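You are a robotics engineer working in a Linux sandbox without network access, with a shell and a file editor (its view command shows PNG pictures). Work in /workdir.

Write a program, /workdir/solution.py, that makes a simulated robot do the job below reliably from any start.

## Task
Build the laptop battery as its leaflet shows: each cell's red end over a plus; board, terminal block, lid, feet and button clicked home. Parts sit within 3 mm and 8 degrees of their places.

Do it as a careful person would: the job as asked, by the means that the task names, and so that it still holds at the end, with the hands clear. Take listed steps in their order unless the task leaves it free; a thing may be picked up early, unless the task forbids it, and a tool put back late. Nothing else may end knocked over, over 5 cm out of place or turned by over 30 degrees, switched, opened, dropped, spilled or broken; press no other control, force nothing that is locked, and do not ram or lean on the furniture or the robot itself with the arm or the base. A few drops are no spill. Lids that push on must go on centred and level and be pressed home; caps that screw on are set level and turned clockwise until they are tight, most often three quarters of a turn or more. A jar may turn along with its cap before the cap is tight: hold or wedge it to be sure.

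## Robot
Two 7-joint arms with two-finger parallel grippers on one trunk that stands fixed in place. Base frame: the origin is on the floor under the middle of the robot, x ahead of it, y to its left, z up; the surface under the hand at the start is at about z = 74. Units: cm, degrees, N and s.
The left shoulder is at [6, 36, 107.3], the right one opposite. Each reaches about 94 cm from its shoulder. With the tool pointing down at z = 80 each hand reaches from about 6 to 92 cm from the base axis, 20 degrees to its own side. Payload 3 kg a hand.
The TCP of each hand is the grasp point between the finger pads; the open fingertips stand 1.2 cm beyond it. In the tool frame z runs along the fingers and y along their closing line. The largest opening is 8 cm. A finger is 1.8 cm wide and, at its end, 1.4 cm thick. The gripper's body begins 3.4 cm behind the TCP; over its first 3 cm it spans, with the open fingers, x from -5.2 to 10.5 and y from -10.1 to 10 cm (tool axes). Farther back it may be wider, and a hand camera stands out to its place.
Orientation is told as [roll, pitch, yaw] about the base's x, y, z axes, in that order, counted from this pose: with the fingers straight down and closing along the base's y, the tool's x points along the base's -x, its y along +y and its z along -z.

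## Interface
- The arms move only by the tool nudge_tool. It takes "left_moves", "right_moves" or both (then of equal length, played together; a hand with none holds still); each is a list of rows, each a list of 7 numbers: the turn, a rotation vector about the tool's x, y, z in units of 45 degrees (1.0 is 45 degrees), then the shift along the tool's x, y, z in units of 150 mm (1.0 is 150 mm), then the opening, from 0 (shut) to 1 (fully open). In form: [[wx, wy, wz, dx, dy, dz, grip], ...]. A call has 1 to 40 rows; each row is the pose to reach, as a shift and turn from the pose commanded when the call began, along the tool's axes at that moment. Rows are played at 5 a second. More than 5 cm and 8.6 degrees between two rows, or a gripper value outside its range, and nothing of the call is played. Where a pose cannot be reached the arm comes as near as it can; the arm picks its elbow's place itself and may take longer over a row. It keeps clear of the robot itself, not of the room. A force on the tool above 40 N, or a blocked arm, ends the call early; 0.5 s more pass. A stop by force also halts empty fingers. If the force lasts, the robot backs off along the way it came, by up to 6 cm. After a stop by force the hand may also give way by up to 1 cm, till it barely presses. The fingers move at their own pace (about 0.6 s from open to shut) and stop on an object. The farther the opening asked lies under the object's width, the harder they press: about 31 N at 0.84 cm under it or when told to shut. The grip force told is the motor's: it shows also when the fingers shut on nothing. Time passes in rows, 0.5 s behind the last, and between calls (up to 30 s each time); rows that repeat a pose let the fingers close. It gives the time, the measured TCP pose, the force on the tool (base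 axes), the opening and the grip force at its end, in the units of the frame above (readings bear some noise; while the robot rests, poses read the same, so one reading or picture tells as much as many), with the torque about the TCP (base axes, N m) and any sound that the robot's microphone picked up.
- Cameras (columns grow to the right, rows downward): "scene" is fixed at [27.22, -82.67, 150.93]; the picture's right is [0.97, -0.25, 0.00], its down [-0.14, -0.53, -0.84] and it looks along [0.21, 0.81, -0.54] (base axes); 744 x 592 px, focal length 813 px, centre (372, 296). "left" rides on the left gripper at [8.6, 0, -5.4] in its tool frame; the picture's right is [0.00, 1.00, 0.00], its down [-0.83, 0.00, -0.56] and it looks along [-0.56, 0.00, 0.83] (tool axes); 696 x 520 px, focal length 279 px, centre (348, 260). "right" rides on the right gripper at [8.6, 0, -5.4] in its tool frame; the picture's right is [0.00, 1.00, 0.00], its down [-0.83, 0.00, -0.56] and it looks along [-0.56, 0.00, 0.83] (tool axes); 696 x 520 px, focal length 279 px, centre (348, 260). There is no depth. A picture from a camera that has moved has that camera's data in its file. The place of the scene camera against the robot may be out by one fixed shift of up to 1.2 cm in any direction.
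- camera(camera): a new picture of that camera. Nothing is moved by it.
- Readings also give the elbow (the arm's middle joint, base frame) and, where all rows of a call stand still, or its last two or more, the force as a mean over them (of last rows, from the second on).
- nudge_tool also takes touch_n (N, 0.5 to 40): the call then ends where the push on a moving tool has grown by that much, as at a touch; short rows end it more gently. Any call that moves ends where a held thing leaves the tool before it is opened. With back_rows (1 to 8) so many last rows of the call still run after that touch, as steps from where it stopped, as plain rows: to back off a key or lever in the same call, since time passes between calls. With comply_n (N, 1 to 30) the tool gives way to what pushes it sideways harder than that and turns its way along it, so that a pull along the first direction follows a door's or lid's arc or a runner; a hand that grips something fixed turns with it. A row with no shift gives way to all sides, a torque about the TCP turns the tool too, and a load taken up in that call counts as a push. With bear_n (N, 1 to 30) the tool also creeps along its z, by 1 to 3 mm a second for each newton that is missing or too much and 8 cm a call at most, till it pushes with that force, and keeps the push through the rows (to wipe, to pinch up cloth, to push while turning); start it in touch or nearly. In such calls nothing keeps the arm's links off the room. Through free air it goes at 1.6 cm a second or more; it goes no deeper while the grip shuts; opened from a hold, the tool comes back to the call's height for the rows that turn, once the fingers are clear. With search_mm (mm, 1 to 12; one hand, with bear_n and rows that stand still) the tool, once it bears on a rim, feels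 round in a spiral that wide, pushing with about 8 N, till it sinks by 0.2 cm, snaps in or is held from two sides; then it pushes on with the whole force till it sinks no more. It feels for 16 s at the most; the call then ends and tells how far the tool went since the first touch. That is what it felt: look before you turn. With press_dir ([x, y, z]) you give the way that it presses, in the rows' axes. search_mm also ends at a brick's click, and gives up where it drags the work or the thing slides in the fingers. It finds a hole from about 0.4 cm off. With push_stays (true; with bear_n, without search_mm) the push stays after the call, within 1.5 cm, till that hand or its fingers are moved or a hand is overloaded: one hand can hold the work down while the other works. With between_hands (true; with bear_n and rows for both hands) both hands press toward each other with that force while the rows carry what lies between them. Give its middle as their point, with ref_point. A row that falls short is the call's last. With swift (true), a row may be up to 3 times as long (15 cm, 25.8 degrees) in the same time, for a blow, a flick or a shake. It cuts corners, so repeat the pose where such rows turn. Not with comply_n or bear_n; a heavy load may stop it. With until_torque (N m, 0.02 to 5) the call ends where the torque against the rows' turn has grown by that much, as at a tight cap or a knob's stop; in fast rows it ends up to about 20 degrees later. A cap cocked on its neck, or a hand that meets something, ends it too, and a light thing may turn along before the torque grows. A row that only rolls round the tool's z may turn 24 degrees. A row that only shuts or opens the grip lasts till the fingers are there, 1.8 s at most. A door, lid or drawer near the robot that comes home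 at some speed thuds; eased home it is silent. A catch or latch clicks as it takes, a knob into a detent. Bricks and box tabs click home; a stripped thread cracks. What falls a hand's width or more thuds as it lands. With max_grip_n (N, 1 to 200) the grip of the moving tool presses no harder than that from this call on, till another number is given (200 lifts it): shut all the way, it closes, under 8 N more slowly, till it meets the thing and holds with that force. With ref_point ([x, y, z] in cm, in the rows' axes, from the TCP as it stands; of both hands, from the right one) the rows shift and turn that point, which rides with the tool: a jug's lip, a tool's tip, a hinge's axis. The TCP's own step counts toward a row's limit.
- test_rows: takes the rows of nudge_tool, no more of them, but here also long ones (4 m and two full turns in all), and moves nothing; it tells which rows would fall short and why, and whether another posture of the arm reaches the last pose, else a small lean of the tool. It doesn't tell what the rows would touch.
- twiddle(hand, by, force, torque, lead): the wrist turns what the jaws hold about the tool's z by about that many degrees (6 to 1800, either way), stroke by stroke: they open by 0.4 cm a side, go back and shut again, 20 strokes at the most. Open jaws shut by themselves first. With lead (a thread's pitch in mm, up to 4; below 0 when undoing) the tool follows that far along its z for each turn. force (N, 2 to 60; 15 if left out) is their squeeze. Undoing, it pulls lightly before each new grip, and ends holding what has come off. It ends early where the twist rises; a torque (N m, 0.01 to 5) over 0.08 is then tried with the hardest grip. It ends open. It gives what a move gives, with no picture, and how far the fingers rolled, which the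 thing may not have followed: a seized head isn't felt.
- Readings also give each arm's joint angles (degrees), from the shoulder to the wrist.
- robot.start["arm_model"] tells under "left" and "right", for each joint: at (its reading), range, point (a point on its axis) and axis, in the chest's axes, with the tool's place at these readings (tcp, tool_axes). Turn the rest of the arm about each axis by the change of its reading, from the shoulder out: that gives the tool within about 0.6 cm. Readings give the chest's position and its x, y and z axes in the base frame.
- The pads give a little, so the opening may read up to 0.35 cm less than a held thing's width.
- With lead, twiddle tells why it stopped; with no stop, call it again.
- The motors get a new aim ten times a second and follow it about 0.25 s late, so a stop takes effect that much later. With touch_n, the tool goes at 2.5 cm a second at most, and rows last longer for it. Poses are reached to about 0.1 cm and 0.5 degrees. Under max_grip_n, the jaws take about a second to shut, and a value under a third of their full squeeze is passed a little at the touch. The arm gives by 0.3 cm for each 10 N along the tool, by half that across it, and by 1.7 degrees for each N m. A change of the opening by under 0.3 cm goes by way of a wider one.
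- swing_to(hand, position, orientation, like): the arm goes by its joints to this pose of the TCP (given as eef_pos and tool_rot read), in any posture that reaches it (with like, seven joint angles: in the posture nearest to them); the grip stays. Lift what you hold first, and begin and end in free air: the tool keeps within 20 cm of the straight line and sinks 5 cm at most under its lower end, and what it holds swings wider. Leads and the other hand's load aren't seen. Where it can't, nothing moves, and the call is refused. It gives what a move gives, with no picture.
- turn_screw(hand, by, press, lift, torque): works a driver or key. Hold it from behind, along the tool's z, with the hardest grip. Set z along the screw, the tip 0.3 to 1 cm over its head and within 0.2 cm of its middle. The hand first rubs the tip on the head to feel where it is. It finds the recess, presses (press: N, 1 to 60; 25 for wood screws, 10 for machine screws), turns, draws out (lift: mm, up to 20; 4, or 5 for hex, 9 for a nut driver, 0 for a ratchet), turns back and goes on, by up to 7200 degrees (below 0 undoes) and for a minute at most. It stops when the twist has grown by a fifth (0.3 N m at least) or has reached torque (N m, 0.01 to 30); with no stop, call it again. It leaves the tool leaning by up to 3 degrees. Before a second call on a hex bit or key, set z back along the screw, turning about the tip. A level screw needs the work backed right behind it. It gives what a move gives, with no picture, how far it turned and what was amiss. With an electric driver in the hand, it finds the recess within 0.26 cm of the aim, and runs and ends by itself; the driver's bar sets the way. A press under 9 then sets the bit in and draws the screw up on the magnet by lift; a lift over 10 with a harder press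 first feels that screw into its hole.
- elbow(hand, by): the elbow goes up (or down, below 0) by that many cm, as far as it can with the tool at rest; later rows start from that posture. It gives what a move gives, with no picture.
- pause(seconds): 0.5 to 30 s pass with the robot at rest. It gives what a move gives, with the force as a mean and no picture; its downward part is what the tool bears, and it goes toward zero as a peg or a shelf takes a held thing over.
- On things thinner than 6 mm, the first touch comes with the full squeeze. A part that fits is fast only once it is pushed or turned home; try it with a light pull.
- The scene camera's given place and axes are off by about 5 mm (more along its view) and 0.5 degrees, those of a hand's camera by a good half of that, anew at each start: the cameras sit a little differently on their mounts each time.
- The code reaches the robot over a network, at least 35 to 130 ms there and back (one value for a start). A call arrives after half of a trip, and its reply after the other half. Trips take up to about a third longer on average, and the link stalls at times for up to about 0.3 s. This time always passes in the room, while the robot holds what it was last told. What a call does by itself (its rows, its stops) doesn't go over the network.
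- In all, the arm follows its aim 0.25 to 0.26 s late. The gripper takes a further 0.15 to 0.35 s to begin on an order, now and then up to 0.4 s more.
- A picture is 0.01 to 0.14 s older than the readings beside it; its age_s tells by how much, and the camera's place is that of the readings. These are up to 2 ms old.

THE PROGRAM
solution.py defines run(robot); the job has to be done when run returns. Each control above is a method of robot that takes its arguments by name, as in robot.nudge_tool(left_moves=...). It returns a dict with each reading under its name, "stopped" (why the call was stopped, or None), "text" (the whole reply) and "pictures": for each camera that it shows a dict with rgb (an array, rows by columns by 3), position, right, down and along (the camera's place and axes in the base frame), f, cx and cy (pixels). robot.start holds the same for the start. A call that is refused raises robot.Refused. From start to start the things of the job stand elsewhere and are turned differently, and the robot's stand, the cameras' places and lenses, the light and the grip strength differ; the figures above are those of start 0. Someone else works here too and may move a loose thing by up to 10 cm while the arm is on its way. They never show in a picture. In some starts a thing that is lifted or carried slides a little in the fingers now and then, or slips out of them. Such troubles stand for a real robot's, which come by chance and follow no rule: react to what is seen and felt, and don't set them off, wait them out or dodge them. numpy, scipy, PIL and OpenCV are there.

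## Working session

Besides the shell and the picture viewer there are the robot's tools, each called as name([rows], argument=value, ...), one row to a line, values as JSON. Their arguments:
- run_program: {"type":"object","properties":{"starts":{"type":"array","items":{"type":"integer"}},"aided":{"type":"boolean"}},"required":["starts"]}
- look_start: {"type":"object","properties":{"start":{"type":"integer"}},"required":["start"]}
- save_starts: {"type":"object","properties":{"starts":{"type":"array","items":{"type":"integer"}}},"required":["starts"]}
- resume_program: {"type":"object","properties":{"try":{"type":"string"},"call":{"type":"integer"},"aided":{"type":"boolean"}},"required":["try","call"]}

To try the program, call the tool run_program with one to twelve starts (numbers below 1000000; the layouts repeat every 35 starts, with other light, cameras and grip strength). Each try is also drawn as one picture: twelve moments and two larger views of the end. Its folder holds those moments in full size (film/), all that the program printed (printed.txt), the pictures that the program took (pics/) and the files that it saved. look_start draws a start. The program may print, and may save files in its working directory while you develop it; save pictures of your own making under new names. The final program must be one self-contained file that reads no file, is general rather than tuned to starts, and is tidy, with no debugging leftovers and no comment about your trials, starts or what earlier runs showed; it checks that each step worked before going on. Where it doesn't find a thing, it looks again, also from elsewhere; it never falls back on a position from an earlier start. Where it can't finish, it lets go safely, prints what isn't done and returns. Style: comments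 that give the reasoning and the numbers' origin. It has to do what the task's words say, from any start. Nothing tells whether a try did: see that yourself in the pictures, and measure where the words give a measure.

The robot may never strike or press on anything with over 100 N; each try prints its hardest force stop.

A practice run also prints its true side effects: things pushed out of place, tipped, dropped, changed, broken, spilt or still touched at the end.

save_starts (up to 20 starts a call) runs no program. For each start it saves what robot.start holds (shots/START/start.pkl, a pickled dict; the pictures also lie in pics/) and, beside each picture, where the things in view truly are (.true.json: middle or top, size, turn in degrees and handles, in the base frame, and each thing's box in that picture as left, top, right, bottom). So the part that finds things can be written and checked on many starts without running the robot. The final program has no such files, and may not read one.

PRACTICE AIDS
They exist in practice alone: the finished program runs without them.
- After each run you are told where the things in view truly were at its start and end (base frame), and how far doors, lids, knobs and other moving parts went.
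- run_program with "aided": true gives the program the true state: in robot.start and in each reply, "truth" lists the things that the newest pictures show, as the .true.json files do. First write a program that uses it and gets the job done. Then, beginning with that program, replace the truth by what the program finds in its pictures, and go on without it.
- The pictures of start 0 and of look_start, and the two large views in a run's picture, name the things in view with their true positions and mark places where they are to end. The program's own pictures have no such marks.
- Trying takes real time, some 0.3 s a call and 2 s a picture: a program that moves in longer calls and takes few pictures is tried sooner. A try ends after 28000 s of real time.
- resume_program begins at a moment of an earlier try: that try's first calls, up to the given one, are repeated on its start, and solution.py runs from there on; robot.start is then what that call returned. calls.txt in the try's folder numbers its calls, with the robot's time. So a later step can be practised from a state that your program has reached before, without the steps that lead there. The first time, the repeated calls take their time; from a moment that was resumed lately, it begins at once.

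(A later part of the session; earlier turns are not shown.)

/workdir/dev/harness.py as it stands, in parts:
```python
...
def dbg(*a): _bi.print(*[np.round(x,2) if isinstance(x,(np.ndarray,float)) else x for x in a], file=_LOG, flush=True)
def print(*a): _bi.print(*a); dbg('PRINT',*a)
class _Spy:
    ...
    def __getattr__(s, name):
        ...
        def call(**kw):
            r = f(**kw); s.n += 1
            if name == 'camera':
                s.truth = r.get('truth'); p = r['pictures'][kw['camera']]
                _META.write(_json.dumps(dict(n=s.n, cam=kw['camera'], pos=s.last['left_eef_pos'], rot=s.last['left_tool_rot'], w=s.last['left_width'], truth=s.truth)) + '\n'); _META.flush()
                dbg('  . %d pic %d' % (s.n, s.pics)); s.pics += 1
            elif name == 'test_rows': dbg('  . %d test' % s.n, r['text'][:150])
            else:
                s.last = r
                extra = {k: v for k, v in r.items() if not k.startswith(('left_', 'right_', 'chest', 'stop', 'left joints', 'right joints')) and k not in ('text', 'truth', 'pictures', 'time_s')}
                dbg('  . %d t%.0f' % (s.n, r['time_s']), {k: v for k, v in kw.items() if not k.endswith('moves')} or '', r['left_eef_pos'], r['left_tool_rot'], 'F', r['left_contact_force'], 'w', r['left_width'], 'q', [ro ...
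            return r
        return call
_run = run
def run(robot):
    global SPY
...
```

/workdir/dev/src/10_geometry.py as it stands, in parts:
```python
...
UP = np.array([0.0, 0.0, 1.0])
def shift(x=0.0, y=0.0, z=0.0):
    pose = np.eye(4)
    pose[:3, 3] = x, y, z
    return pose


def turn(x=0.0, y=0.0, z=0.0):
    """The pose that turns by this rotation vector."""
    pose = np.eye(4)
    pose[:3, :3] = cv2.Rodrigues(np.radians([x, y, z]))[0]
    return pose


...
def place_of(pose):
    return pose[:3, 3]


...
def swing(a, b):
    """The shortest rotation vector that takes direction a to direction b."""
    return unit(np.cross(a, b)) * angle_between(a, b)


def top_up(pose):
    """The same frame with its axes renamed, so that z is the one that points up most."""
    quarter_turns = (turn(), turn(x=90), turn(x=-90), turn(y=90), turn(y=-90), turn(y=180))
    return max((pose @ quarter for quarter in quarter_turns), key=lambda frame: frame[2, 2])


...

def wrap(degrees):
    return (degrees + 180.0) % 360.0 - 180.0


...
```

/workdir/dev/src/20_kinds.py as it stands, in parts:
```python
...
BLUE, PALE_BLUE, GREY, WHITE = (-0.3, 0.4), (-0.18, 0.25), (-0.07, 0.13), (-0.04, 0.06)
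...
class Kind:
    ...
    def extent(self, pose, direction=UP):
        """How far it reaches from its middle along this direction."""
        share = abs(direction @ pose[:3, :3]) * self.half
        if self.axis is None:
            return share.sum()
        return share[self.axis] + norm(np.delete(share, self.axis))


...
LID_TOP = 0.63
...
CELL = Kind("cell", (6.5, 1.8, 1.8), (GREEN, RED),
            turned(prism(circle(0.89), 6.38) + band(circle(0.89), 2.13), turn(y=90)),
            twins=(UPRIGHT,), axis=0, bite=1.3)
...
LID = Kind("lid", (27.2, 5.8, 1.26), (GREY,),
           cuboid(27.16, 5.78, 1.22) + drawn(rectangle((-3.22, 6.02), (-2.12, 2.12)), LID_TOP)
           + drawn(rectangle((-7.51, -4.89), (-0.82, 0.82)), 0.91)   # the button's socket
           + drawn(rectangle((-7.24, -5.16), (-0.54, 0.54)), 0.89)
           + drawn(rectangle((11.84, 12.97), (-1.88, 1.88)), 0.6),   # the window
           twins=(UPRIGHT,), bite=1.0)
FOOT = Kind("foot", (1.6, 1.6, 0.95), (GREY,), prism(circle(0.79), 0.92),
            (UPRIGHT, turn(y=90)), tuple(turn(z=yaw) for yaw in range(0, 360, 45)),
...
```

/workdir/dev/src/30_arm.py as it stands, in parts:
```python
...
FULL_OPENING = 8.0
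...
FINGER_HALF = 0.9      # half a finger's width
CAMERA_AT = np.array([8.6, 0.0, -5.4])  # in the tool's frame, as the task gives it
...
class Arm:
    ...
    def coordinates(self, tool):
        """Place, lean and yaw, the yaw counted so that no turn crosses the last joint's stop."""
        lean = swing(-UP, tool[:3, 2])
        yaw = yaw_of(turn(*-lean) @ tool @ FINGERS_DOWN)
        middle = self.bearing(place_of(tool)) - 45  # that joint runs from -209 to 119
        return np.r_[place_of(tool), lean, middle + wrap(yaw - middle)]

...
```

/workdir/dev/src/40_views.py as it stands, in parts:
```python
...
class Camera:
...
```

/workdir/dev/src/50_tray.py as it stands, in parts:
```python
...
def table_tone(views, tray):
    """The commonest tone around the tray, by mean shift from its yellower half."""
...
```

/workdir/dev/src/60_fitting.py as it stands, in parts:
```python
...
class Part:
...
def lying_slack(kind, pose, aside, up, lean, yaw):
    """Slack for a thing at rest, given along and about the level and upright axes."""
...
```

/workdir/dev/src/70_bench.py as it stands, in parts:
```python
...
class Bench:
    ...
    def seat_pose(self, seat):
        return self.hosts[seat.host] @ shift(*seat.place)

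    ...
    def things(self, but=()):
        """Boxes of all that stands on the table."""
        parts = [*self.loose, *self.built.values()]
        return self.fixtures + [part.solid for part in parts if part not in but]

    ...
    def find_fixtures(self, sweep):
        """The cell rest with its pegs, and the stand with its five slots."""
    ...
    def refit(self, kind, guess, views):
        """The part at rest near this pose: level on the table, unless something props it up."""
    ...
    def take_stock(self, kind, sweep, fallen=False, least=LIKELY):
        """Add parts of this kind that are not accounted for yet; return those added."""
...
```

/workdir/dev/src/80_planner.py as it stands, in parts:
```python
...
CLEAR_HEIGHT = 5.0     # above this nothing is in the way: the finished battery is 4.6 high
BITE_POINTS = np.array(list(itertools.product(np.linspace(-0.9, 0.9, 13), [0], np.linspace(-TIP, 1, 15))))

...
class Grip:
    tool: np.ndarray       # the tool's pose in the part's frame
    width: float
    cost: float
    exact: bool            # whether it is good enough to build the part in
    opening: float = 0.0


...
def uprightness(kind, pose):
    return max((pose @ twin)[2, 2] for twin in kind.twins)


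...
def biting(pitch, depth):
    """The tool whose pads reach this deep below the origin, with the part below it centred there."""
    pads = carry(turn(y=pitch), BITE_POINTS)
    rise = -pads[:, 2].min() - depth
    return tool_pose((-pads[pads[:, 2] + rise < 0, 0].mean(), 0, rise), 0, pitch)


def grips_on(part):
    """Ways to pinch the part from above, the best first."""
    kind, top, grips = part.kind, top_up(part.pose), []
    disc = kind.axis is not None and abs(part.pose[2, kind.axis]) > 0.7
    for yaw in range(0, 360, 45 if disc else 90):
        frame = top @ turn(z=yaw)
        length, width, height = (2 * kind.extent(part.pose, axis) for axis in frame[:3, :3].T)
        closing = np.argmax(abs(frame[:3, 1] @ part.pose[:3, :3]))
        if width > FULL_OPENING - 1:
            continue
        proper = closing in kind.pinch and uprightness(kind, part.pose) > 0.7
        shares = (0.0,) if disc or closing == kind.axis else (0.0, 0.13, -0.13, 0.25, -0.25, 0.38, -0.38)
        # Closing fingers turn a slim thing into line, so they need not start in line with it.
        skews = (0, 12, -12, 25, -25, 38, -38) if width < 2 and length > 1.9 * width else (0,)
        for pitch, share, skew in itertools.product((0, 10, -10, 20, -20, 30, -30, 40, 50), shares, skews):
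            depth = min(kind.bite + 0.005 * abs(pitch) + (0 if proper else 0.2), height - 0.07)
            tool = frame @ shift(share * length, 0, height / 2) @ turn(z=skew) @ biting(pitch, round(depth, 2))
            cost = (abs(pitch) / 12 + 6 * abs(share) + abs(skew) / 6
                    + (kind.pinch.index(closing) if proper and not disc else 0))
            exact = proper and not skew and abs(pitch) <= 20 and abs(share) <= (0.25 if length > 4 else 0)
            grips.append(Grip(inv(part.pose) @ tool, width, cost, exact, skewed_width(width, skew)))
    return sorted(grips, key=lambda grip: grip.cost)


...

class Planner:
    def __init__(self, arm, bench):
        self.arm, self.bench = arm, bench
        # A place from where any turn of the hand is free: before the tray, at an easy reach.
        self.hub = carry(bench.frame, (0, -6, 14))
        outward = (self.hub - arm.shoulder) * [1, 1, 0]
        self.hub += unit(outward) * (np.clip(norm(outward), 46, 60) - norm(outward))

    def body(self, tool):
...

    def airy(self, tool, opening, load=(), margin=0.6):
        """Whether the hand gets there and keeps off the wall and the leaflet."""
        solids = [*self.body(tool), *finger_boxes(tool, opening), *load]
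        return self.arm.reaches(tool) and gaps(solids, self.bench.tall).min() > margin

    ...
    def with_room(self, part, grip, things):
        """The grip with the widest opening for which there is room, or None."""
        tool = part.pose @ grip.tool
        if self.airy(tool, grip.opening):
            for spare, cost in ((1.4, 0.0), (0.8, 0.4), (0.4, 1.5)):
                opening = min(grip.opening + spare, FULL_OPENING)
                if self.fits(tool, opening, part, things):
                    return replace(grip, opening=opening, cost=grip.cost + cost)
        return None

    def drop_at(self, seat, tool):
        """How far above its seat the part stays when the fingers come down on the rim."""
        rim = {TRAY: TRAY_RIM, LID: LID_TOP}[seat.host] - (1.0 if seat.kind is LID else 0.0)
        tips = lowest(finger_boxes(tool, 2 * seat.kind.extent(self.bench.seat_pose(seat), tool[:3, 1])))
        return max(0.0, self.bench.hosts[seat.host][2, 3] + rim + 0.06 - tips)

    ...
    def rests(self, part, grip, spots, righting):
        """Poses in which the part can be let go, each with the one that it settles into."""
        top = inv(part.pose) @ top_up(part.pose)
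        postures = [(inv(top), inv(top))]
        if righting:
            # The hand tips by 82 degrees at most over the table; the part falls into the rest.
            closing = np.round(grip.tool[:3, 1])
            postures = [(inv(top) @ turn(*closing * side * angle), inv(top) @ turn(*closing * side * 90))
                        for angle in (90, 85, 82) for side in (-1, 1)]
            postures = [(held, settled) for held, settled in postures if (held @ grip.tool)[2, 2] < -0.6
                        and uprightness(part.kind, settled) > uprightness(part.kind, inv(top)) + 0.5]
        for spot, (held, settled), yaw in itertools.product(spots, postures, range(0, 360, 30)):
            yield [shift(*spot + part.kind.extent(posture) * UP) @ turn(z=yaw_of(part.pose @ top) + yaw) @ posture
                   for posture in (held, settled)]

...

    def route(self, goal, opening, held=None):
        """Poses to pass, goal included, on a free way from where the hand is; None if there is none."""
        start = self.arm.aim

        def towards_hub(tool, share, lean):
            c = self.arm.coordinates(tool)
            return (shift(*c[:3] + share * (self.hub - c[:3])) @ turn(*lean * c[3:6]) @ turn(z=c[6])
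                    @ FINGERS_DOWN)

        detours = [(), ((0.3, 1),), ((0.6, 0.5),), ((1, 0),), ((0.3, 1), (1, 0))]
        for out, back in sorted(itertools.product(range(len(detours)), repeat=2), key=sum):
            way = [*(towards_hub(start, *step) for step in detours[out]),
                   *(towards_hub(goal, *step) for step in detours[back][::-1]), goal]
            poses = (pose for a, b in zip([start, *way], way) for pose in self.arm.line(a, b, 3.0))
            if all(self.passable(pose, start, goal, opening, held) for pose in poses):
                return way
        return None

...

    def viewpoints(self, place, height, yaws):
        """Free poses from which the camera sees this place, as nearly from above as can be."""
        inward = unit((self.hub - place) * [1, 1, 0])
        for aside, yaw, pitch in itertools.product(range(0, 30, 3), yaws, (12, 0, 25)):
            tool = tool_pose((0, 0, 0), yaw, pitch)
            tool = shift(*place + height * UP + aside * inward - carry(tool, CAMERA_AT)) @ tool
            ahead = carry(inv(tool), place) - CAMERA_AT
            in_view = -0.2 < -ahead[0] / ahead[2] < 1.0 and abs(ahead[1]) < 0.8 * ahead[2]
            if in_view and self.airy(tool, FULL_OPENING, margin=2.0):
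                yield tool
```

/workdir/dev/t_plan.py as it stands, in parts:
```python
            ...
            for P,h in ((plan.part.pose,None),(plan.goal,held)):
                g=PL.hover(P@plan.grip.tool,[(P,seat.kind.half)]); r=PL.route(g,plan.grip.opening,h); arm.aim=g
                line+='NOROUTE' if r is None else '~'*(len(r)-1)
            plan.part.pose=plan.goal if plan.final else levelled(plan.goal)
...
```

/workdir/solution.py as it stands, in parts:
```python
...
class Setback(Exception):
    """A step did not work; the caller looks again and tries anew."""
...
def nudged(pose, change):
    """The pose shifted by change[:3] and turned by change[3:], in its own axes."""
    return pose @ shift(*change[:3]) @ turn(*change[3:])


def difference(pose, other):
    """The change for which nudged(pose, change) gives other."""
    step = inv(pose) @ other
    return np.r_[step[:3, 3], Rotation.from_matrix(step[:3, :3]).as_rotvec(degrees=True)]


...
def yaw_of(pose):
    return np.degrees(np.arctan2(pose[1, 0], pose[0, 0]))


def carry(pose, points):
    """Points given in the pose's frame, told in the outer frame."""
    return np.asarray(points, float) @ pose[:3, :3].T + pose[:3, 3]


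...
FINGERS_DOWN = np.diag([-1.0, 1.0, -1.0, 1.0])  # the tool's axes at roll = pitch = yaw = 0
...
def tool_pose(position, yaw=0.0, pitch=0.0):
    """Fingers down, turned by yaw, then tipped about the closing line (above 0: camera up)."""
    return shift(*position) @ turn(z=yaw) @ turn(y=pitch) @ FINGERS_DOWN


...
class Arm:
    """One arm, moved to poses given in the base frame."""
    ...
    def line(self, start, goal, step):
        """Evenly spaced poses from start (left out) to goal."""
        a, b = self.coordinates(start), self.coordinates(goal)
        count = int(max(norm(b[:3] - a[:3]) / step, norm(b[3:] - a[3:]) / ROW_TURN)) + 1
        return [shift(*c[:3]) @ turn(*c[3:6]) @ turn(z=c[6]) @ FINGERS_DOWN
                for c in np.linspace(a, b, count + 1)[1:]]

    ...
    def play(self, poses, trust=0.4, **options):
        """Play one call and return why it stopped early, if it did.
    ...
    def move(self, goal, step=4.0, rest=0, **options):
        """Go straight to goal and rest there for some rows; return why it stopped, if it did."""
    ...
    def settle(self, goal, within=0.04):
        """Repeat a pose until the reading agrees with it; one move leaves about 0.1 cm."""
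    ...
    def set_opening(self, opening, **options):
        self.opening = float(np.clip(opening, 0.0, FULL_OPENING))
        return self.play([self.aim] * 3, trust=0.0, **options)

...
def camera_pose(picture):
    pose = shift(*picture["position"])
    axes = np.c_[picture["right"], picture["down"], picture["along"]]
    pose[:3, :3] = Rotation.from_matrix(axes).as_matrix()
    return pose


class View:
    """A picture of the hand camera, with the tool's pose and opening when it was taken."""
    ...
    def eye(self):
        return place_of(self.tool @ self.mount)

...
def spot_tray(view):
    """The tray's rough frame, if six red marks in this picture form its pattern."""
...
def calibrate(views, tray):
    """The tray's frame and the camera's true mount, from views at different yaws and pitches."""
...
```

```bash
cd /workdir && python - <<'E'
p='/workdir/dev/src/80_planner.py'
s=open(p).read()
a=s.index('def grips_on'); b=s.index('class Planner')
s=s[:a]+'''def pinches(kind, posture):
    """Ways to pinch, from above, a thing of this kind that rests in this posture."""
    disc = kind.axis is not None and abs(posture[2, kind.axis]) > 0.5
    for yaw in range(0, 360, 15 if disc else 90):
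        frame = turn(z=yaw)
        length, width, height = (2 * kind.extent(posture, axis) for axis in frame[:3, :3].T)
        closing = np.argmax(abs(frame[:3, 1] @ posture[:3, :3]))
        if width > FULL_OPENING - 1:
            continue
        proper = closing in kind.pinch and uprightness(kind, posture) > 0.5
        shares = (0,) if disc or closing == kind.axis else (0, 0.13, -0.13, 0.25, -0.25, 0.38, -0.38)
        # Closing fingers turn a slim thing into line, so they need not start in line with it.
        skews = (0, 12, -12, 25, -25, 38, -38) if length > 1.9 * width < 4 else (0,)
        skews = (0, 10, -10) if closing == kind.axis else skews
        rolls = (0, 15, -15) if kind is CELL and proper else (0,)
        for pitch, share, skew, roll in itertools.product(PITCHES, shares, skews, rolls):
            depth = min(kind.bite + 0.005 * abs(pitch) + (0 if proper else 0.2), height - 0.06)
            tool = (frame @ turn(x=roll) @ shift(share * length, 0, height / 2) @ turn(z=skew)
                    @ biting(pitch, round(depth, 2)))
            cost = (abs(pitch) / 12 + 6 * abs(share) + abs(skew) / 6 + abs(roll) / 10
                    + (kind.pinch.index(closing) if proper and not disc else 0))
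            exact = (proper and not skew and not roll and abs(pitch) <= 25
                     and abs(share) <= (0.25 if length > 4 else 0))
            angle = np.radians(abs(skew))
            opening = (width + 2 * FINGER_HALF * np.sin(angle)) / np.cos(angle)
            yield Grip(inv(posture) @ tool, width, cost, exact, opening)


@cache
def grip_table(kind, face_up):
    posture = inv(QUARTER_TURNS[face_up])
    grips = list(pinches(kind, posture))
    if kind is LID and face_up == 0:
        # Near the leaflet the wide hand has no room across the lid, but it can hold the socket.
        grips += [replace(grip, tool=shift(*SOCKET_AT) @ grip.tool, cost=grip.cost + 2)
                  for grip in pinches(SOCKET, posture) if grip.exact]
    return sorted(grips, key=lambda grip: grip.cost)


def grips_on(part):
    return grip_table(part.kind, face_up(part.pose))


'''+s[b:]
s=s.replace("BITE_POINTS =","PITCHES = (0, 10, -10, 18, -18, 25, -25, -30, 33, 42, 50)  # beyond these the hand meets the table\nBITE_POINTS =")
s=s.replace("top = inv(part.pose) @ top_up(part.pose)","top = QUARTER_TURNS[face_up(part.pose)]").replace("def grip_table(kind, face_up):\n    posture = inv(QUARTER_TURNS[face_up])","def grip_table(kind, face):\n    posture = inv(QUARTER_TURNS[face])").replace("face_up == 0","face == 0")
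s=s.replace("margin=0.6","margin=0.3")
open(p,'w').write(s)
p='/workdir/dev/src/10_geometry.py'
s=open(p).read()
a=s.index('def top_up'); b=s.index('def wrap')
s=s[:a]+'''QUARTER_TURNS = (turn(), turn(x=90), turn(x=-90), turn(y=90), turn(y=-90), turn(y=180))


def face_up(pose):
    """Which of the quarter turns brings the frame's z nearest to upright."""
    return int(np.argmax([(pose @ quarter)[2, 2] for quarter in QUARTER_TURNS]))


def levelled(pose):
    """The nearest pose that has an axis exactly upright."""
    place, top = place_of(pose), (pose @ QUARTER_TURNS[face_up(pose)])[:3, 2]
    return shift(*place) @ turn(*swing(top, UP)) @ shift(*-place) @ pose


'''+s[b:]
open(p,'w').write(s)
p='/workdir/dev/src/20_kinds.py'
s=open(p).read()
s=s.replace('FOOT = Kind(','SOCKET = Kind("socket", (2.62, 1.64, 0.29), (GREY,), [], pinch=(0,), bite=0.25)\nSOCKET_AT = (-6.2, 0.0, LID_TOP + 0.145)\nFOOT = Kind(')
open(p,'w').write(s)
p='/workdir/dev/t_plan.py'
s=open(p).read()
s=s.replace("r=PL.route(g,plan.grip.opening,h); arm.aim=g\n                line+='NOROUTE' if r is None else '~'*(len(r)-1)","r=PL.route(g,plan.grip.opening,h); arm.aim=g\n                line+='NOROUTE%s%s'%(arm.coordinates(g).round(),PL.airy(g,4)) if r is None else '~'*(len(r)-1)")
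open(p,'w').write(s)
E
export OMP_NUM_THREADS=1 OPENBLAS_NUM_THREADS=1; python dev/t_plan.py 0 > out/0.txt 2>&1 & python dev/t_plan.py 1 > out/1.txt 2>&1; wait; cat out/0.txt out/1.txt | sed -E 's/R\([^)]*\)/R/g'
```

```text
 0 pl pl pl pl ce ce ce ce ce:R5.20.0 ce:R6.9~0.0 bo bl li fo fo bu 3s
 2 pl pl pl pl ce ce ce:R0.00.0 ce:R0.00.0 ce:R0.00.0 ce:R4.9NOROUTE[ 79.  45.  81.   0.   0.  -0. -43.]TrueNOROUTE[ 47.   4.  81.   0.  -0.   0. -43.]True0.0 bo bl li:2.0 fo fo bu:1.8 4s
 5 pl pl pl pl:0.8 ce ce ce ce:0.8 ce:R0.00.0 ce:R3.20.0 bo bl li:2.0 fo fo bu:0.4 1s
 9 pl pl pl pl ce ce ce ce ce:R0.00.0 ce:R0.80.0 bo bl li:2.0 fo fo bu 1s
12 pl pl pl pl:R0.0R4.20.0 ce ce:1.5 ce:R1.50.0 ce:R1.50.0 ce:R3.10.0 ce:R3.20.0 bo bl li~ fo fo bu 6s
21 pl pl pl pl:R2.0R4.30.0 ce ce ce ce:1.5 ce:2.3 ce:R1.50.0 bo bl li:FAIL(u2.6 v13.6 d85 yaw93) fo fo bu:1.8 3s
31 pl pl pl:1.8 pl:R1.9R4.00.0 ce ce ce:0.8 ce:2.3 ce:R0.00.0 ce:R0.80.0 bo bl li fo fo bu 3s
 1 pl pl pl pl ceNOROUTE[ 84.  36.  81.   0.   0.  -0. -88.]True ce ce:2.3 ce:R0.00.0 ce:R0.00.0 ce:R0.00.0 bo bl li:2.0~ fo fo bu:2.5 3s
 3 pl pl pl:2.9 pl:R5.80.0 ce ce ce ce:R0.00.0 ce:R0.00.0~ ce:R0.80.0 bo bl li:1.5 fo fo bu 2s
 8 pl pl~~ pl:1.5 pl:FAIL(u9.4 v-13.7 d42 yaw-158) ce ce ce:0.8 ce:1.5 ce:R0.00.8 ce:R3.50.0 bo bl:2.1~ li:2.0~ fo fo bu 4s
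10 pl pl pl pl:0.8 ce ce ce:R0.00.0 ce:R0.00.0 ce:R0.80.0 ce:FAIL(u-28.8 v22.9 d87 yaw-177) bo bl li:2.0 fo fo bu 6s
17 pl pl pl pl:R2.3R5.70.0 ce ce ce ce:3.6 ce:R0.00.0 ce:R1.5~0.0 bo bl:R1.5~0.0 li fo fo bu:0.8NOROUTE[ 32.  25.  81.   9.   3.  -0. -71.]FalseNOROUTE[ 49.  42.  81.  10.   0.  -0. -90.]True 5s
25 pl pl pl:3.1 pl:R1.6R4.00.0 ce ce ce:0.8 ce:2.1 ce:R0.80.0 ce:R6.20.0 bo bl li:1.5 fo fo bu 4s
```

```bash
cd /workdir && python - <<'E'
p='/workdir/dev/src/80_planner.py'
s=open(p).read()
a=s.index('    def route'); b=s.index('    def viewpoints')
s=s[:a]+'''    def route(self, goal, opening, held, margin):
        """Poses to pass, goal included, on a free way from where the hand is; None if there is none."""
        start = self.arm.aim

        def detour(tool, share, lean, rise):
            c = self.arm.coordinates(tool)
            place = c[:3] + share * (self.hub - c[:3]) + rise * UP
            return shift(*place) @ turn(*lean * c[3:6]) @ turn(z=c[6]) @ FINGERS_DOWN

        def passable(tool):
            # The ends may be tight, so the margin grows with the distance from them.
            away = min(norm(difference(end, tool) * [1, 1, 1, 0.1, 0.1, 0.1]) for end in (start, goal))
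            load = [(tool @ held.pose, held.kind.half)] if held else []
            return away < 0.5 or self.airy(tool, opening, load, margin * min(away / 10, 1))

        detours = [(), [(0.3, 1, 0)], [(0, 1, 6)], [(0.6, 0.5, 0)], [(1, 0, 0)],
                   [(0.3, 1, 0), (1, 0, 0)], [(0, 1, 9), (1, 0, 0)]]
        for out, back in sorted(itertools.product(range(len(detours)), repeat=2), key=sum):
            way = [*(detour(start, *step) for step in detours[out]),
                   *(detour(goal, *step) for step in detours[back][::-1]), goal]
            if all(passable(tool) for a, b in zip([start, *way], way) for tool in self.arm.line(a, b, 2.5)):
                return way
        return None

'''+s[b:]
s=s.replace("        if self.airy(tool, grip.opening):\n            for spare","        if self.airy(tool, grip.opening) and self.airy(shift(z=CLEAR_HEIGHT) @ tool, grip.opening):\n            for spare")
open(p,'w').write(s)
E
cat > dev/src/85_hand.py <<'E'
# ---------------------------------------------------------------------------
# Looking around
# ---------------------------------------------------------------------------

# Where the idle right hand waits, and where the left one looks for the tray from: the first
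# view covers the table before the left shoulder, the others what lies around that.
RIGHT_HAND_REST = (38, -48, 108)
FIRST_LOOKS = ((55, 22, 100), (66, 24, 104), (48, 34, 102), (52, 4, 104), (66, 4, 106))
# Camera along and above the tray, yaw and pitch: turning and tipping the hand separates
# the camera's mounting error from the tray's place.
CALIBRATION_VIEWS = ((-8, 15, -85, 0), (-3, 17, -85, 24), (0, 16, 0, 0), (3, 17, 75, 24), (8, 15, 75, 0))
SEARCH_ORDER = (LID, CELL, BLOCK, BUTTON, BOARD, FOOT, PLATE)  # the plainest to see first


class Scout:
    """Moves the left hand through free air and keeps the picture of the bench up to date."""

    def __init__(self, robot):
        self.robot = robot
        self.arm = Arm(robot, "left")
        self.camera = Camera(inv(self.arm.pose) @ camera_pose(robot.start["pictures"]["left"]))
        self.bench = self.planner = None
        self.held = None           # the part in the hand, with its pose in the tool's frame

    def look(self):
        picture = self.robot.camera(camera="left")["pictures"]["left"]
        return View(picture, self.arm.pose, self.arm.width, self.camera)

    def go(self, goal, step=4.0, rest=0):
        stopped = self.arm.move(goal, step, rest)
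        if stopped or norm(difference(goal, self.arm.pose)[:3]) > 1.5:
            raise Setback(f"the hand did not arrive ({stopped or 'out of reach'})")

    def travel(self, goal):
        """Go there around the wall and the leaflet; at speed the arm cuts corners and needs more room."""
        for margin, step in ((1.8, 4.0), (0.3, 1.5)):
            way = self.planner.route(goal, self.arm.opening, self.held, margin)
            if way:
                for tool in way:
                    self.go(tool, step, rest=2 if tool is goal else 0)
                return
        raise Setback("there is no free way")

    def look_from(self, eye, yaw, pitch):
        tool = tool_pose((0, 0, 0), yaw, pitch)
        self.go(shift(*eye - carry(tool, CAMERA_AT)) @ tool, rest=2)
        return self.look()

    def look_at(self, place, height, yaws=None):
        now = self.arm.coordinates(self.arm.aim)[6]
        yaws = yaws or [now + change for change in (0, 30, -30, 60, -60, 90, -90, 135, -135, 180)]
        for tool in itertools.islice(self.planner.viewpoints(place, height, yaws), 12):
            if self.planner.route(tool, self.arm.opening, self.held, 0.3):
                self.travel(tool)
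                break
        return self.look()

    def find_tray(self):
        for position in FIRST_LOOKS:
            self.go(tool_pose(position, 0, 10), rest=2)
            views = [self.look()]
            tray = spot_tray(views[0])
            if tray is None:
                continue
            try:
                views += [self.look_from(carry(tray, (x, 0, z)), yaw_of(tray) + 90 + yaw, pitch)
                          for x, z, yaw, pitch in CALIBRATION_VIEWS]
                return calibrate(views[1:], tray), views
            except Setback as trouble:
                print(f"Looking for the tray again: {trouble}.")
        raise Setback("the tray was not found")

    def explore(self):
        """Find the tray, then from above it the room around, and only then look for the parts."""
        Arm(self.robot, "right").move(tool_pose(RIGHT_HAND_REST))
        tray, views = self.find_tray()
        self.camera.table_tone = table_tone(views, tray)
        for height in (27, 33, 22):
            views += [self.look_from(carry(tray, (x, y, height)), yaw_of(tray) + 90 + yaw, pitch)
                      for x, y, yaw, pitch in ((-12, 0, 75, 0), (4, -12, 0, 15))]
            try:
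                self.bench = Bench(views, tray)
                break
            except Setback as trouble:
                print(f"Looking at the room again: {trouble}.")
        else:
            raise Setback("the room around the tray could not be made out")
        self.planner = Planner(self.arm, self.bench)
        sweep = self.bench.sweep(views + self.survey())
        self.bench.find_fixtures(sweep)
        for kind in SEARCH_ORDER:
            self.bench.take_stock(kind, sweep)

    def survey(self, height=24):
        """Views of the whole table, close enough together to see each part from nearly above."""
        bench, views = self.bench, []
        self.arm.opening = FULL_OPENING
        rows = (bench.near + 5, -4, 12)
        for column, x in enumerate(np.linspace(bench.right - 6, bench.left + 14, 4)):
            for y in rows[::-1] if column % 2 else rows:
                views.append(self.look_at(carry(bench.frame, (x, y, 0)), height, [yaw_of(bench.frame) + 90]))
        return views

    def views_around(self, place, height, spread):
        return [self.look_at(place + carry(turn(z=yaw), (spread, 0, 0)), height) for yaw in (0, 120, 240)]

    def search(self, kind, near=None):
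        """Look for parts of this kind that are unaccounted for: first close by, then all over."""
        bench = self.bench
        self.arm.opening = FULL_OPENING
        if near is not None:
            sweep = bench.sweep(self.views_around(near, 20, 6), near, 15)
            if bench.take_stock(kind, sweep, fallen=True, least=SURE):
                return
        for height in (24, 19):
            if bench.take_stock(kind, bench.sweep(self.survey(height)), fallen=True):
                return


E
cat > dev/src/90_job.py <<'E'
# ---------------------------------------------------------------------------
# Building
# ---------------------------------------------------------------------------

TOUCH = 4.0            # N; well above the force reading's noise of about 0.5 N
PRESS = 28.0           # N; the catches took less than this, and the robot stops at 40 N
SETBACKS_PER_SEAT = 8


class Builder(Scout):
    def load(self, tool):
        return [(tool @ self.held.pose, self.held.kind.half)] if self.held else []

    def rise(self):
        tool = self.arm.aim
        hover = self.planner.hover(tool, self.load(tool))
        if hover[2, 3] > tool[2, 3] + 0.1:
            self.go(hover, step=1.3)

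    def lower(self, goal, beyond):
        """Go down to a little below the goal or to the first touch; return the height left."""
        self.arm.move(shift(z=-beyond) @ goal, step=0.15, touch_n=TOUCH)
        self.check_hold()
        return self.arm.pose[2, 3] - goal[2, 3]

    def check_hold(self):
        if self.held and self.arm.width < self.held_width - 0.3:
            raise Setback(f"the {self.held.kind.name} slipped out")

    def plan(self, seat):
        bench, planner = self.bench, self.planner
        parts = [part for part in bench.loose if part.kind is seat.kind]
        for planning in (planner.to_seat, planner.to_table):
            plans = [planning(part, seat, bench.things(but=[part])) for part in parts]
            if any(plans):
                return min(filter(None, plans), key=lambda plan: plan.cost + 3 * (plan.part.score < SURE))
        raise Setback(f"there is no way to grip a {seat.kind.name}")

    def confirm(self, part):
        """Look at the part from right above; if it has been moved, find it again and say so."""
        slack = lying_slack(part.kind, part.pose, 0.15, 0.03, 1.0, 2.0)
        seen = fit(part.kind, part.pose, [self.look()], slack, self.bench.screens())
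        if seen.score > LIKELY and norm(seen.place - part.place) < 0.25:
            part.pose = seen.pose
            return True
        self.bench.loose.remove(part)
        self.search(part.kind, part.place)
        return False

    def pick(self, part, grip):
        arm = self.arm
        tool = part.pose @ grip.tool
        self.go(shift(z=0.5 + part.kind.bite) @ tool, step=1.5, rest=1)
        arm.settle(shift(z=0.5 + part.kind.bite) @ tool)
        if self.lower(tool, 0.0) > 0.3:
            raise Setback(f"the fingers met something beside the {part.kind.name}")
        arm.set_opening(0.0)
        self.bench.loose.remove(part)
        self.held, self.held_width = Part(part.kind, pinched(inv(arm.pose) @ part.pose, grip)), grip.width
        self.check_hold()
        self.held_width = arm.width
        self.rise()
        self.check_hold()

    def measure(self, seat):
        """See how the part lies in the fingers now, and where its host has got to."""
        bench, view, held = self.bench, self.look(), self.held
        pose = view.tool @ held.pose
        seen = fit(held.kind, pose, [view], held_slack(held.pose))
        dbg('HELD', held.kind.name, difference(inv(held.pose), inv(seen.pose) @ view.tool), seen.support)
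        if seen.support > LIKELY:
            held.pose = inv(view.tool) @ seen.pose
        if seat:
            host = bench.hosts[seat.host]
            screens = [seen.solid, *(part.solid for part in bench.built.values() if seat.host is TRAY)]
            found = fit(seat.host, host, [view], lying_slack(seat.host, host, 0.06, 0.01, 0, 0.2), screens, (8, 5))
            dbg('HOST', difference(host, found.pose), found.support)
            if found.support > LIKELY:
                bench.hosts[seat.host] = found.pose

    def release(self, spare):
        self.arm.set_opening(self.arm.width + spare)
        self.held = None

    def build_in(self, plan, seat):
        arm, bench = self.arm, self.bench
        twin = inv(bench.seat_pose(seat)) @ plan.goal
        self.measure(seat)
        goal = bench.seat_pose(seat) @ twin
        tool = goal @ inv(self.held.pose)
        drop = self.planner.drop_at(seat, tool)
        above = shift(z=seat.entry + 0.25) @ tool
        self.go(above, step=1.2, rest=1)
        arm.settle(above)
        arm.sounds.clear()
        left = self.lower(tool, 0.15 - drop)
        dbg('LOWERED', seat.kind.name, left, 'drop', drop)
        if seat.click or left - drop > 0.15:
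            arm.play([arm.aim] * 8, bear_n=PRESS if seat.click else 8, press_dir=(-UP @ arm.aim[:3, :3]).tolist(),
                     **({'search_mm': 3} if left - drop > 0.3 else {}))
            dbg('PRESSED', arm.pose[2, 3] - tool[2, 3], arm.sounds)
        self.release(0.45)
        self.rise()
        self.go(arm.aim, rest=1)
        seen = fit(seat.kind, goal, [self.look()], lying_slack(seat.kind, goal, 0.15, 0.15, 2, 2), bench.screens())
        dbg('SEATED', seat.kind.name, difference(goal, seen.pose), seen.support, seen.tint, arm.sounds)
        bench.built[seat] = Part(seat.kind, goal)
        if seat.kind is LID:
            bench.hosts[LID] = goal

    def set_down(self, plan):
        self.measure(None)
        tool = plan.goal @ inv(self.held.pose)
        self.go(shift(z=0.8) @ tool, step=1.2)
        self.lower(tool, 0.3)
        part = replace(plan.part, pose=levelled(self.arm.pose @ self.held.pose))
        self.release(1.2)
        self.rise()
        views = self.views_around(part.place, 15, 3)
        self.bench.loose.append(self.bench.refit(part.kind, part.pose, views))
        dbg('SETDOWN', difference(part.pose, self.bench.loose[-1].pose), self.bench.loose[-1].score)

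    def step(self, seat):
        if not any(part.kind is seat.kind for part in self.bench.loose):
            self.search(seat.kind)
        plan = self.plan(seat)
        dbg('PLAN', seat.kind.name, plan.final, plan.cost, self.arm.coordinates(plan.part.pose @ plan.grip.tool), plan.grip.width)
        self.arm.opening = plan.grip.opening
        self.travel(self.planner.hover(plan.part.pose @ plan.grip.tool))
        if not self.confirm(plan.part):
            return
        self.pick(plan.part, plan.grip)
        tool = plan.goal @ inv(self.held.pose)
        self.travel(self.planner.hover(tool, self.load(tool)))
        self.check_hold()
        if plan.final:
            self.build_in(plan, seat)
        else:
            self.set_down(plan)

    def recover(self):
        if self.held:
            kind = self.held.kind
            self.release(1.0)
            self.rise()
            self.search(kind, place_of(self.arm.pose) * [1, 1, 0] + self.bench.frame[2, 3] * UP)
        else:
            self.rise()


def pinched(pose, grip):
    """The part's pose in the tool's frame once the jaws have centred it and turned it into line."""
    closing = pose[:3, :3] @ grip.closing
    return shift(pose[0, 3], grip.aside, pose[2, 3]) @ turn(*swing(closing, (0, 1, 0))) @ shift(*-place_of(pose)) @ pose


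def held_slack(pose):
    """Slack of a held part: it can slide along the pads and pivot between them."""
    slack = np.diag([0.12, 0.02, 0.12, 0.3, 2.5, 0.3])
    return np.column_stack([difference(pose, nudged(np.eye(4), change) @ pose) for change in slack])


def run(robot):
    builder = Builder(robot)
    builder.explore()
    dbg('STOCK', [(p.kind.name, round(p.score, 2)) for p in builder.bench.loose])
    for seat in SEATS:
        for _ in range(4):
            try:
                builder.step(seat)
            except Setback as trouble:
                print(f"{seat.kind.name}: {trouble}")
                builder.recover()
            if seat in builder.bench.built:
                break
    builder.travel(tool_pose(builder.planner.hub + 6 * UP))
E
python - <<'E'
p='/workdir/dev/src/80_planner.py'
s=open(p).read()
s=s.replace("    width: float\n    cost: float\n    exact: bool ","    closing: np.ndarray    # the part's direction that ends up along the closing line\n    width: float\n    cost: float\n    exact: bool ")
s=s.replace("yield Grip(inv(posture) @ tool, width, cost, exact, opening)","across = (inv(posture) @ frame @ turn(x=roll))[:3, 1]\n            yield Grip(inv(posture) @ tool, across, width, cost, exact, opening)")
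open(p,'w').write(s)
p='/workdir/dev/src/90_job.py'
s=open(p).read()
s=s.replace("""    closing = pose[:3, :3] @ grip.closing
    return shift(pose[0, 3], grip.aside, pose[2, 3]) @ turn(*swing(closing, (0, 1, 0))) @ shift(*-place_of(pose)) @ pose
""","""    in_line = turn(*swing(pose[:3, :3] @ grip.closing, (0, 1, 0))) @ pose
    return shift(y=-in_line[1, 3]) @ in_line
""")
open(p,'w').write(s)
p='/workdir/dev/harness.py'
s=open(p).read()
s=s.replace("_run = run\n",'''_explore = Scout.explore
def _ex(self):
    try: _explore(self)
    finally:
        if self.bench: np.savez('cal.npz', tray=self.bench.frame, mount=self.camera.mount, tone=self.camera.table_tone)
Scout.explore = _ex
_look = Scout.look
def _lk(self):
    v = _look(self)
    if SPY.truth and self.bench:
        for t in SPY.truth:
            c = np.array(t['centre'])
            if norm((c - place_of(v.tool))[:2]) < 2.6: dbg('     truth', t['name'], c, 'uvz', carry(inv(self.bench.frame), c), 'yaw', t['yaw'], 'tilt', t['tilt'], 'tool', carry(inv(v.tool), c), 'held', place_of(self.held.pose) if self.held else '')
    return v
Scout.look = _lk
_run = run
''')
s=s.replace("""dbg('  . %d t%.0f' % (s.n, r['time_s']), {k: v for k, v in kw.items() if not k.endswith('moves')} or ''""","""dbg('  . %d t%.0f' % (s.n, r['time_s']), {k: v for k, v in kw.items() if not k.endswith(('moves','_dir'))} or ''""")
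open(p,'w').write(s)
E
cat > mk <<'E'
#!/bin/sh
cd /workdir; cat dev/src/*.py $1 dev/harness.py > solution.py; python -m pyflakes solution.py 2>/dev/null; python -c "import ast;ast.parse(open('solution.py').read())"
E
chmod +x mk; ./mk; wc -l solution.py
```

```text
1640 solution.py
```

run_program(starts=[0], aided=true)

```text
start 0: the program ran to its end; ended at 664 s after 435 calls; force stops 0; side effects: none; picture: runs/011_start0/film.png
truly, at the start (base frame, cm): battery cell middle [47.9, 43.6, 74.9], turned 77.0 degrees; battery cell middle [79.1, 46.6, 74.9], turned -14.0 degrees; battery cell middle [67.1, 38.0, 74.9], turned -34.0 degrees; battery cell middle [43.3, 34.8, 74.9], turned 123.0 degrees; battery cell middle [84.0, 53.7, 74.9], turned -155.0 degrees; battery cell middle [69.2, 47.3, 75.3], turned -73.0 degrees; contact plate middle [55.9, 37.1, 74.9], turned -46.0 degrees; contact plate middle [75.4, 37.3, 74.9], turned -103.0 degrees; contact plate middle [43.4, 24.0, 74.9], turned 152.0 degrees; contact plate middle [54.3, 8.5, 74.9], turned -115.0 degrees; protection board middle [51.2, 15.5, 75.4], turned -90.0 degrees; terminal block middle [46.6, 4.9, 75.2], turned -151.0 degrees; battery lid middle [76.7, 17.4, 74.9], turned -89.0 degrees; battery foot middle [70.4, 21.7, 74.5], turned -115.0 degrees; battery foot middle [53.2, -5.2, 74.5], turned 62.0 degrees; release button middle [58.1, 1.8, 74.6], turned -174.0 degrees
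truly, at the end (base frame, cm): terminal block middle [63.7, 8.1, 76.3], turned -90.0 degrees; battery lid middle [63.7, 20.5, 76.9], turned -90.0 degrees; battery foot middle [62.7, 11.3, 77.8], turned 104.0 degrees; battery foot middle [63.7, 31.3, 77.8], turned 73.0 degrees; release button middle [63.7, 26.7, 78.1], turned -91.0 degrees; battery shell middle [63.7, 20.5, 75.4], turned -90.0 degrees; slotted stand middle [51.2, 23.5, 74.6], turned -90.0 degrees; cell rest middle [63.2, 45.0, 74.3], turned -90.0 degrees; small drive middle [48.5, -37.7, 74.5], turned -86.0 degrees; battery leaflet middle [95.3, 21.2, 87.3], turned -86.0 degrees; computer base middle [63.2, -46.5, 77.7], turned -90.0 degrees; computer board middle [52.2, -23.0, 74.8], turned -92.0 degrees
foot: the hand did not arrive (out of reach)
```

```bash
cd /workdir && wc -l dev/src/*.py && cat mk
```

```text
  116 dev/src/10_geometry.py
  164 dev/src/20_kinds.py
  154 dev/src/30_arm.py
  123 dev/src/40_views.py
   87 dev/src/50_tray.py
  127 dev/src/60_fitting.py
  114 dev/src/65_search.py
  167 dev/src/70_bench.py
  245 dev/src/80_planner.py
  119 dev/src/85_hand.py
  176 dev/src/90_job.py
 1592 total
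#!/bin/sh
cd /workdir; cat dev/src/*.py $1 dev/harness.py > solution.py; python -m pyflakes solution.py 2>/dev/null; python -c "import ast;ast.parse(open('solution.py').read())"
```

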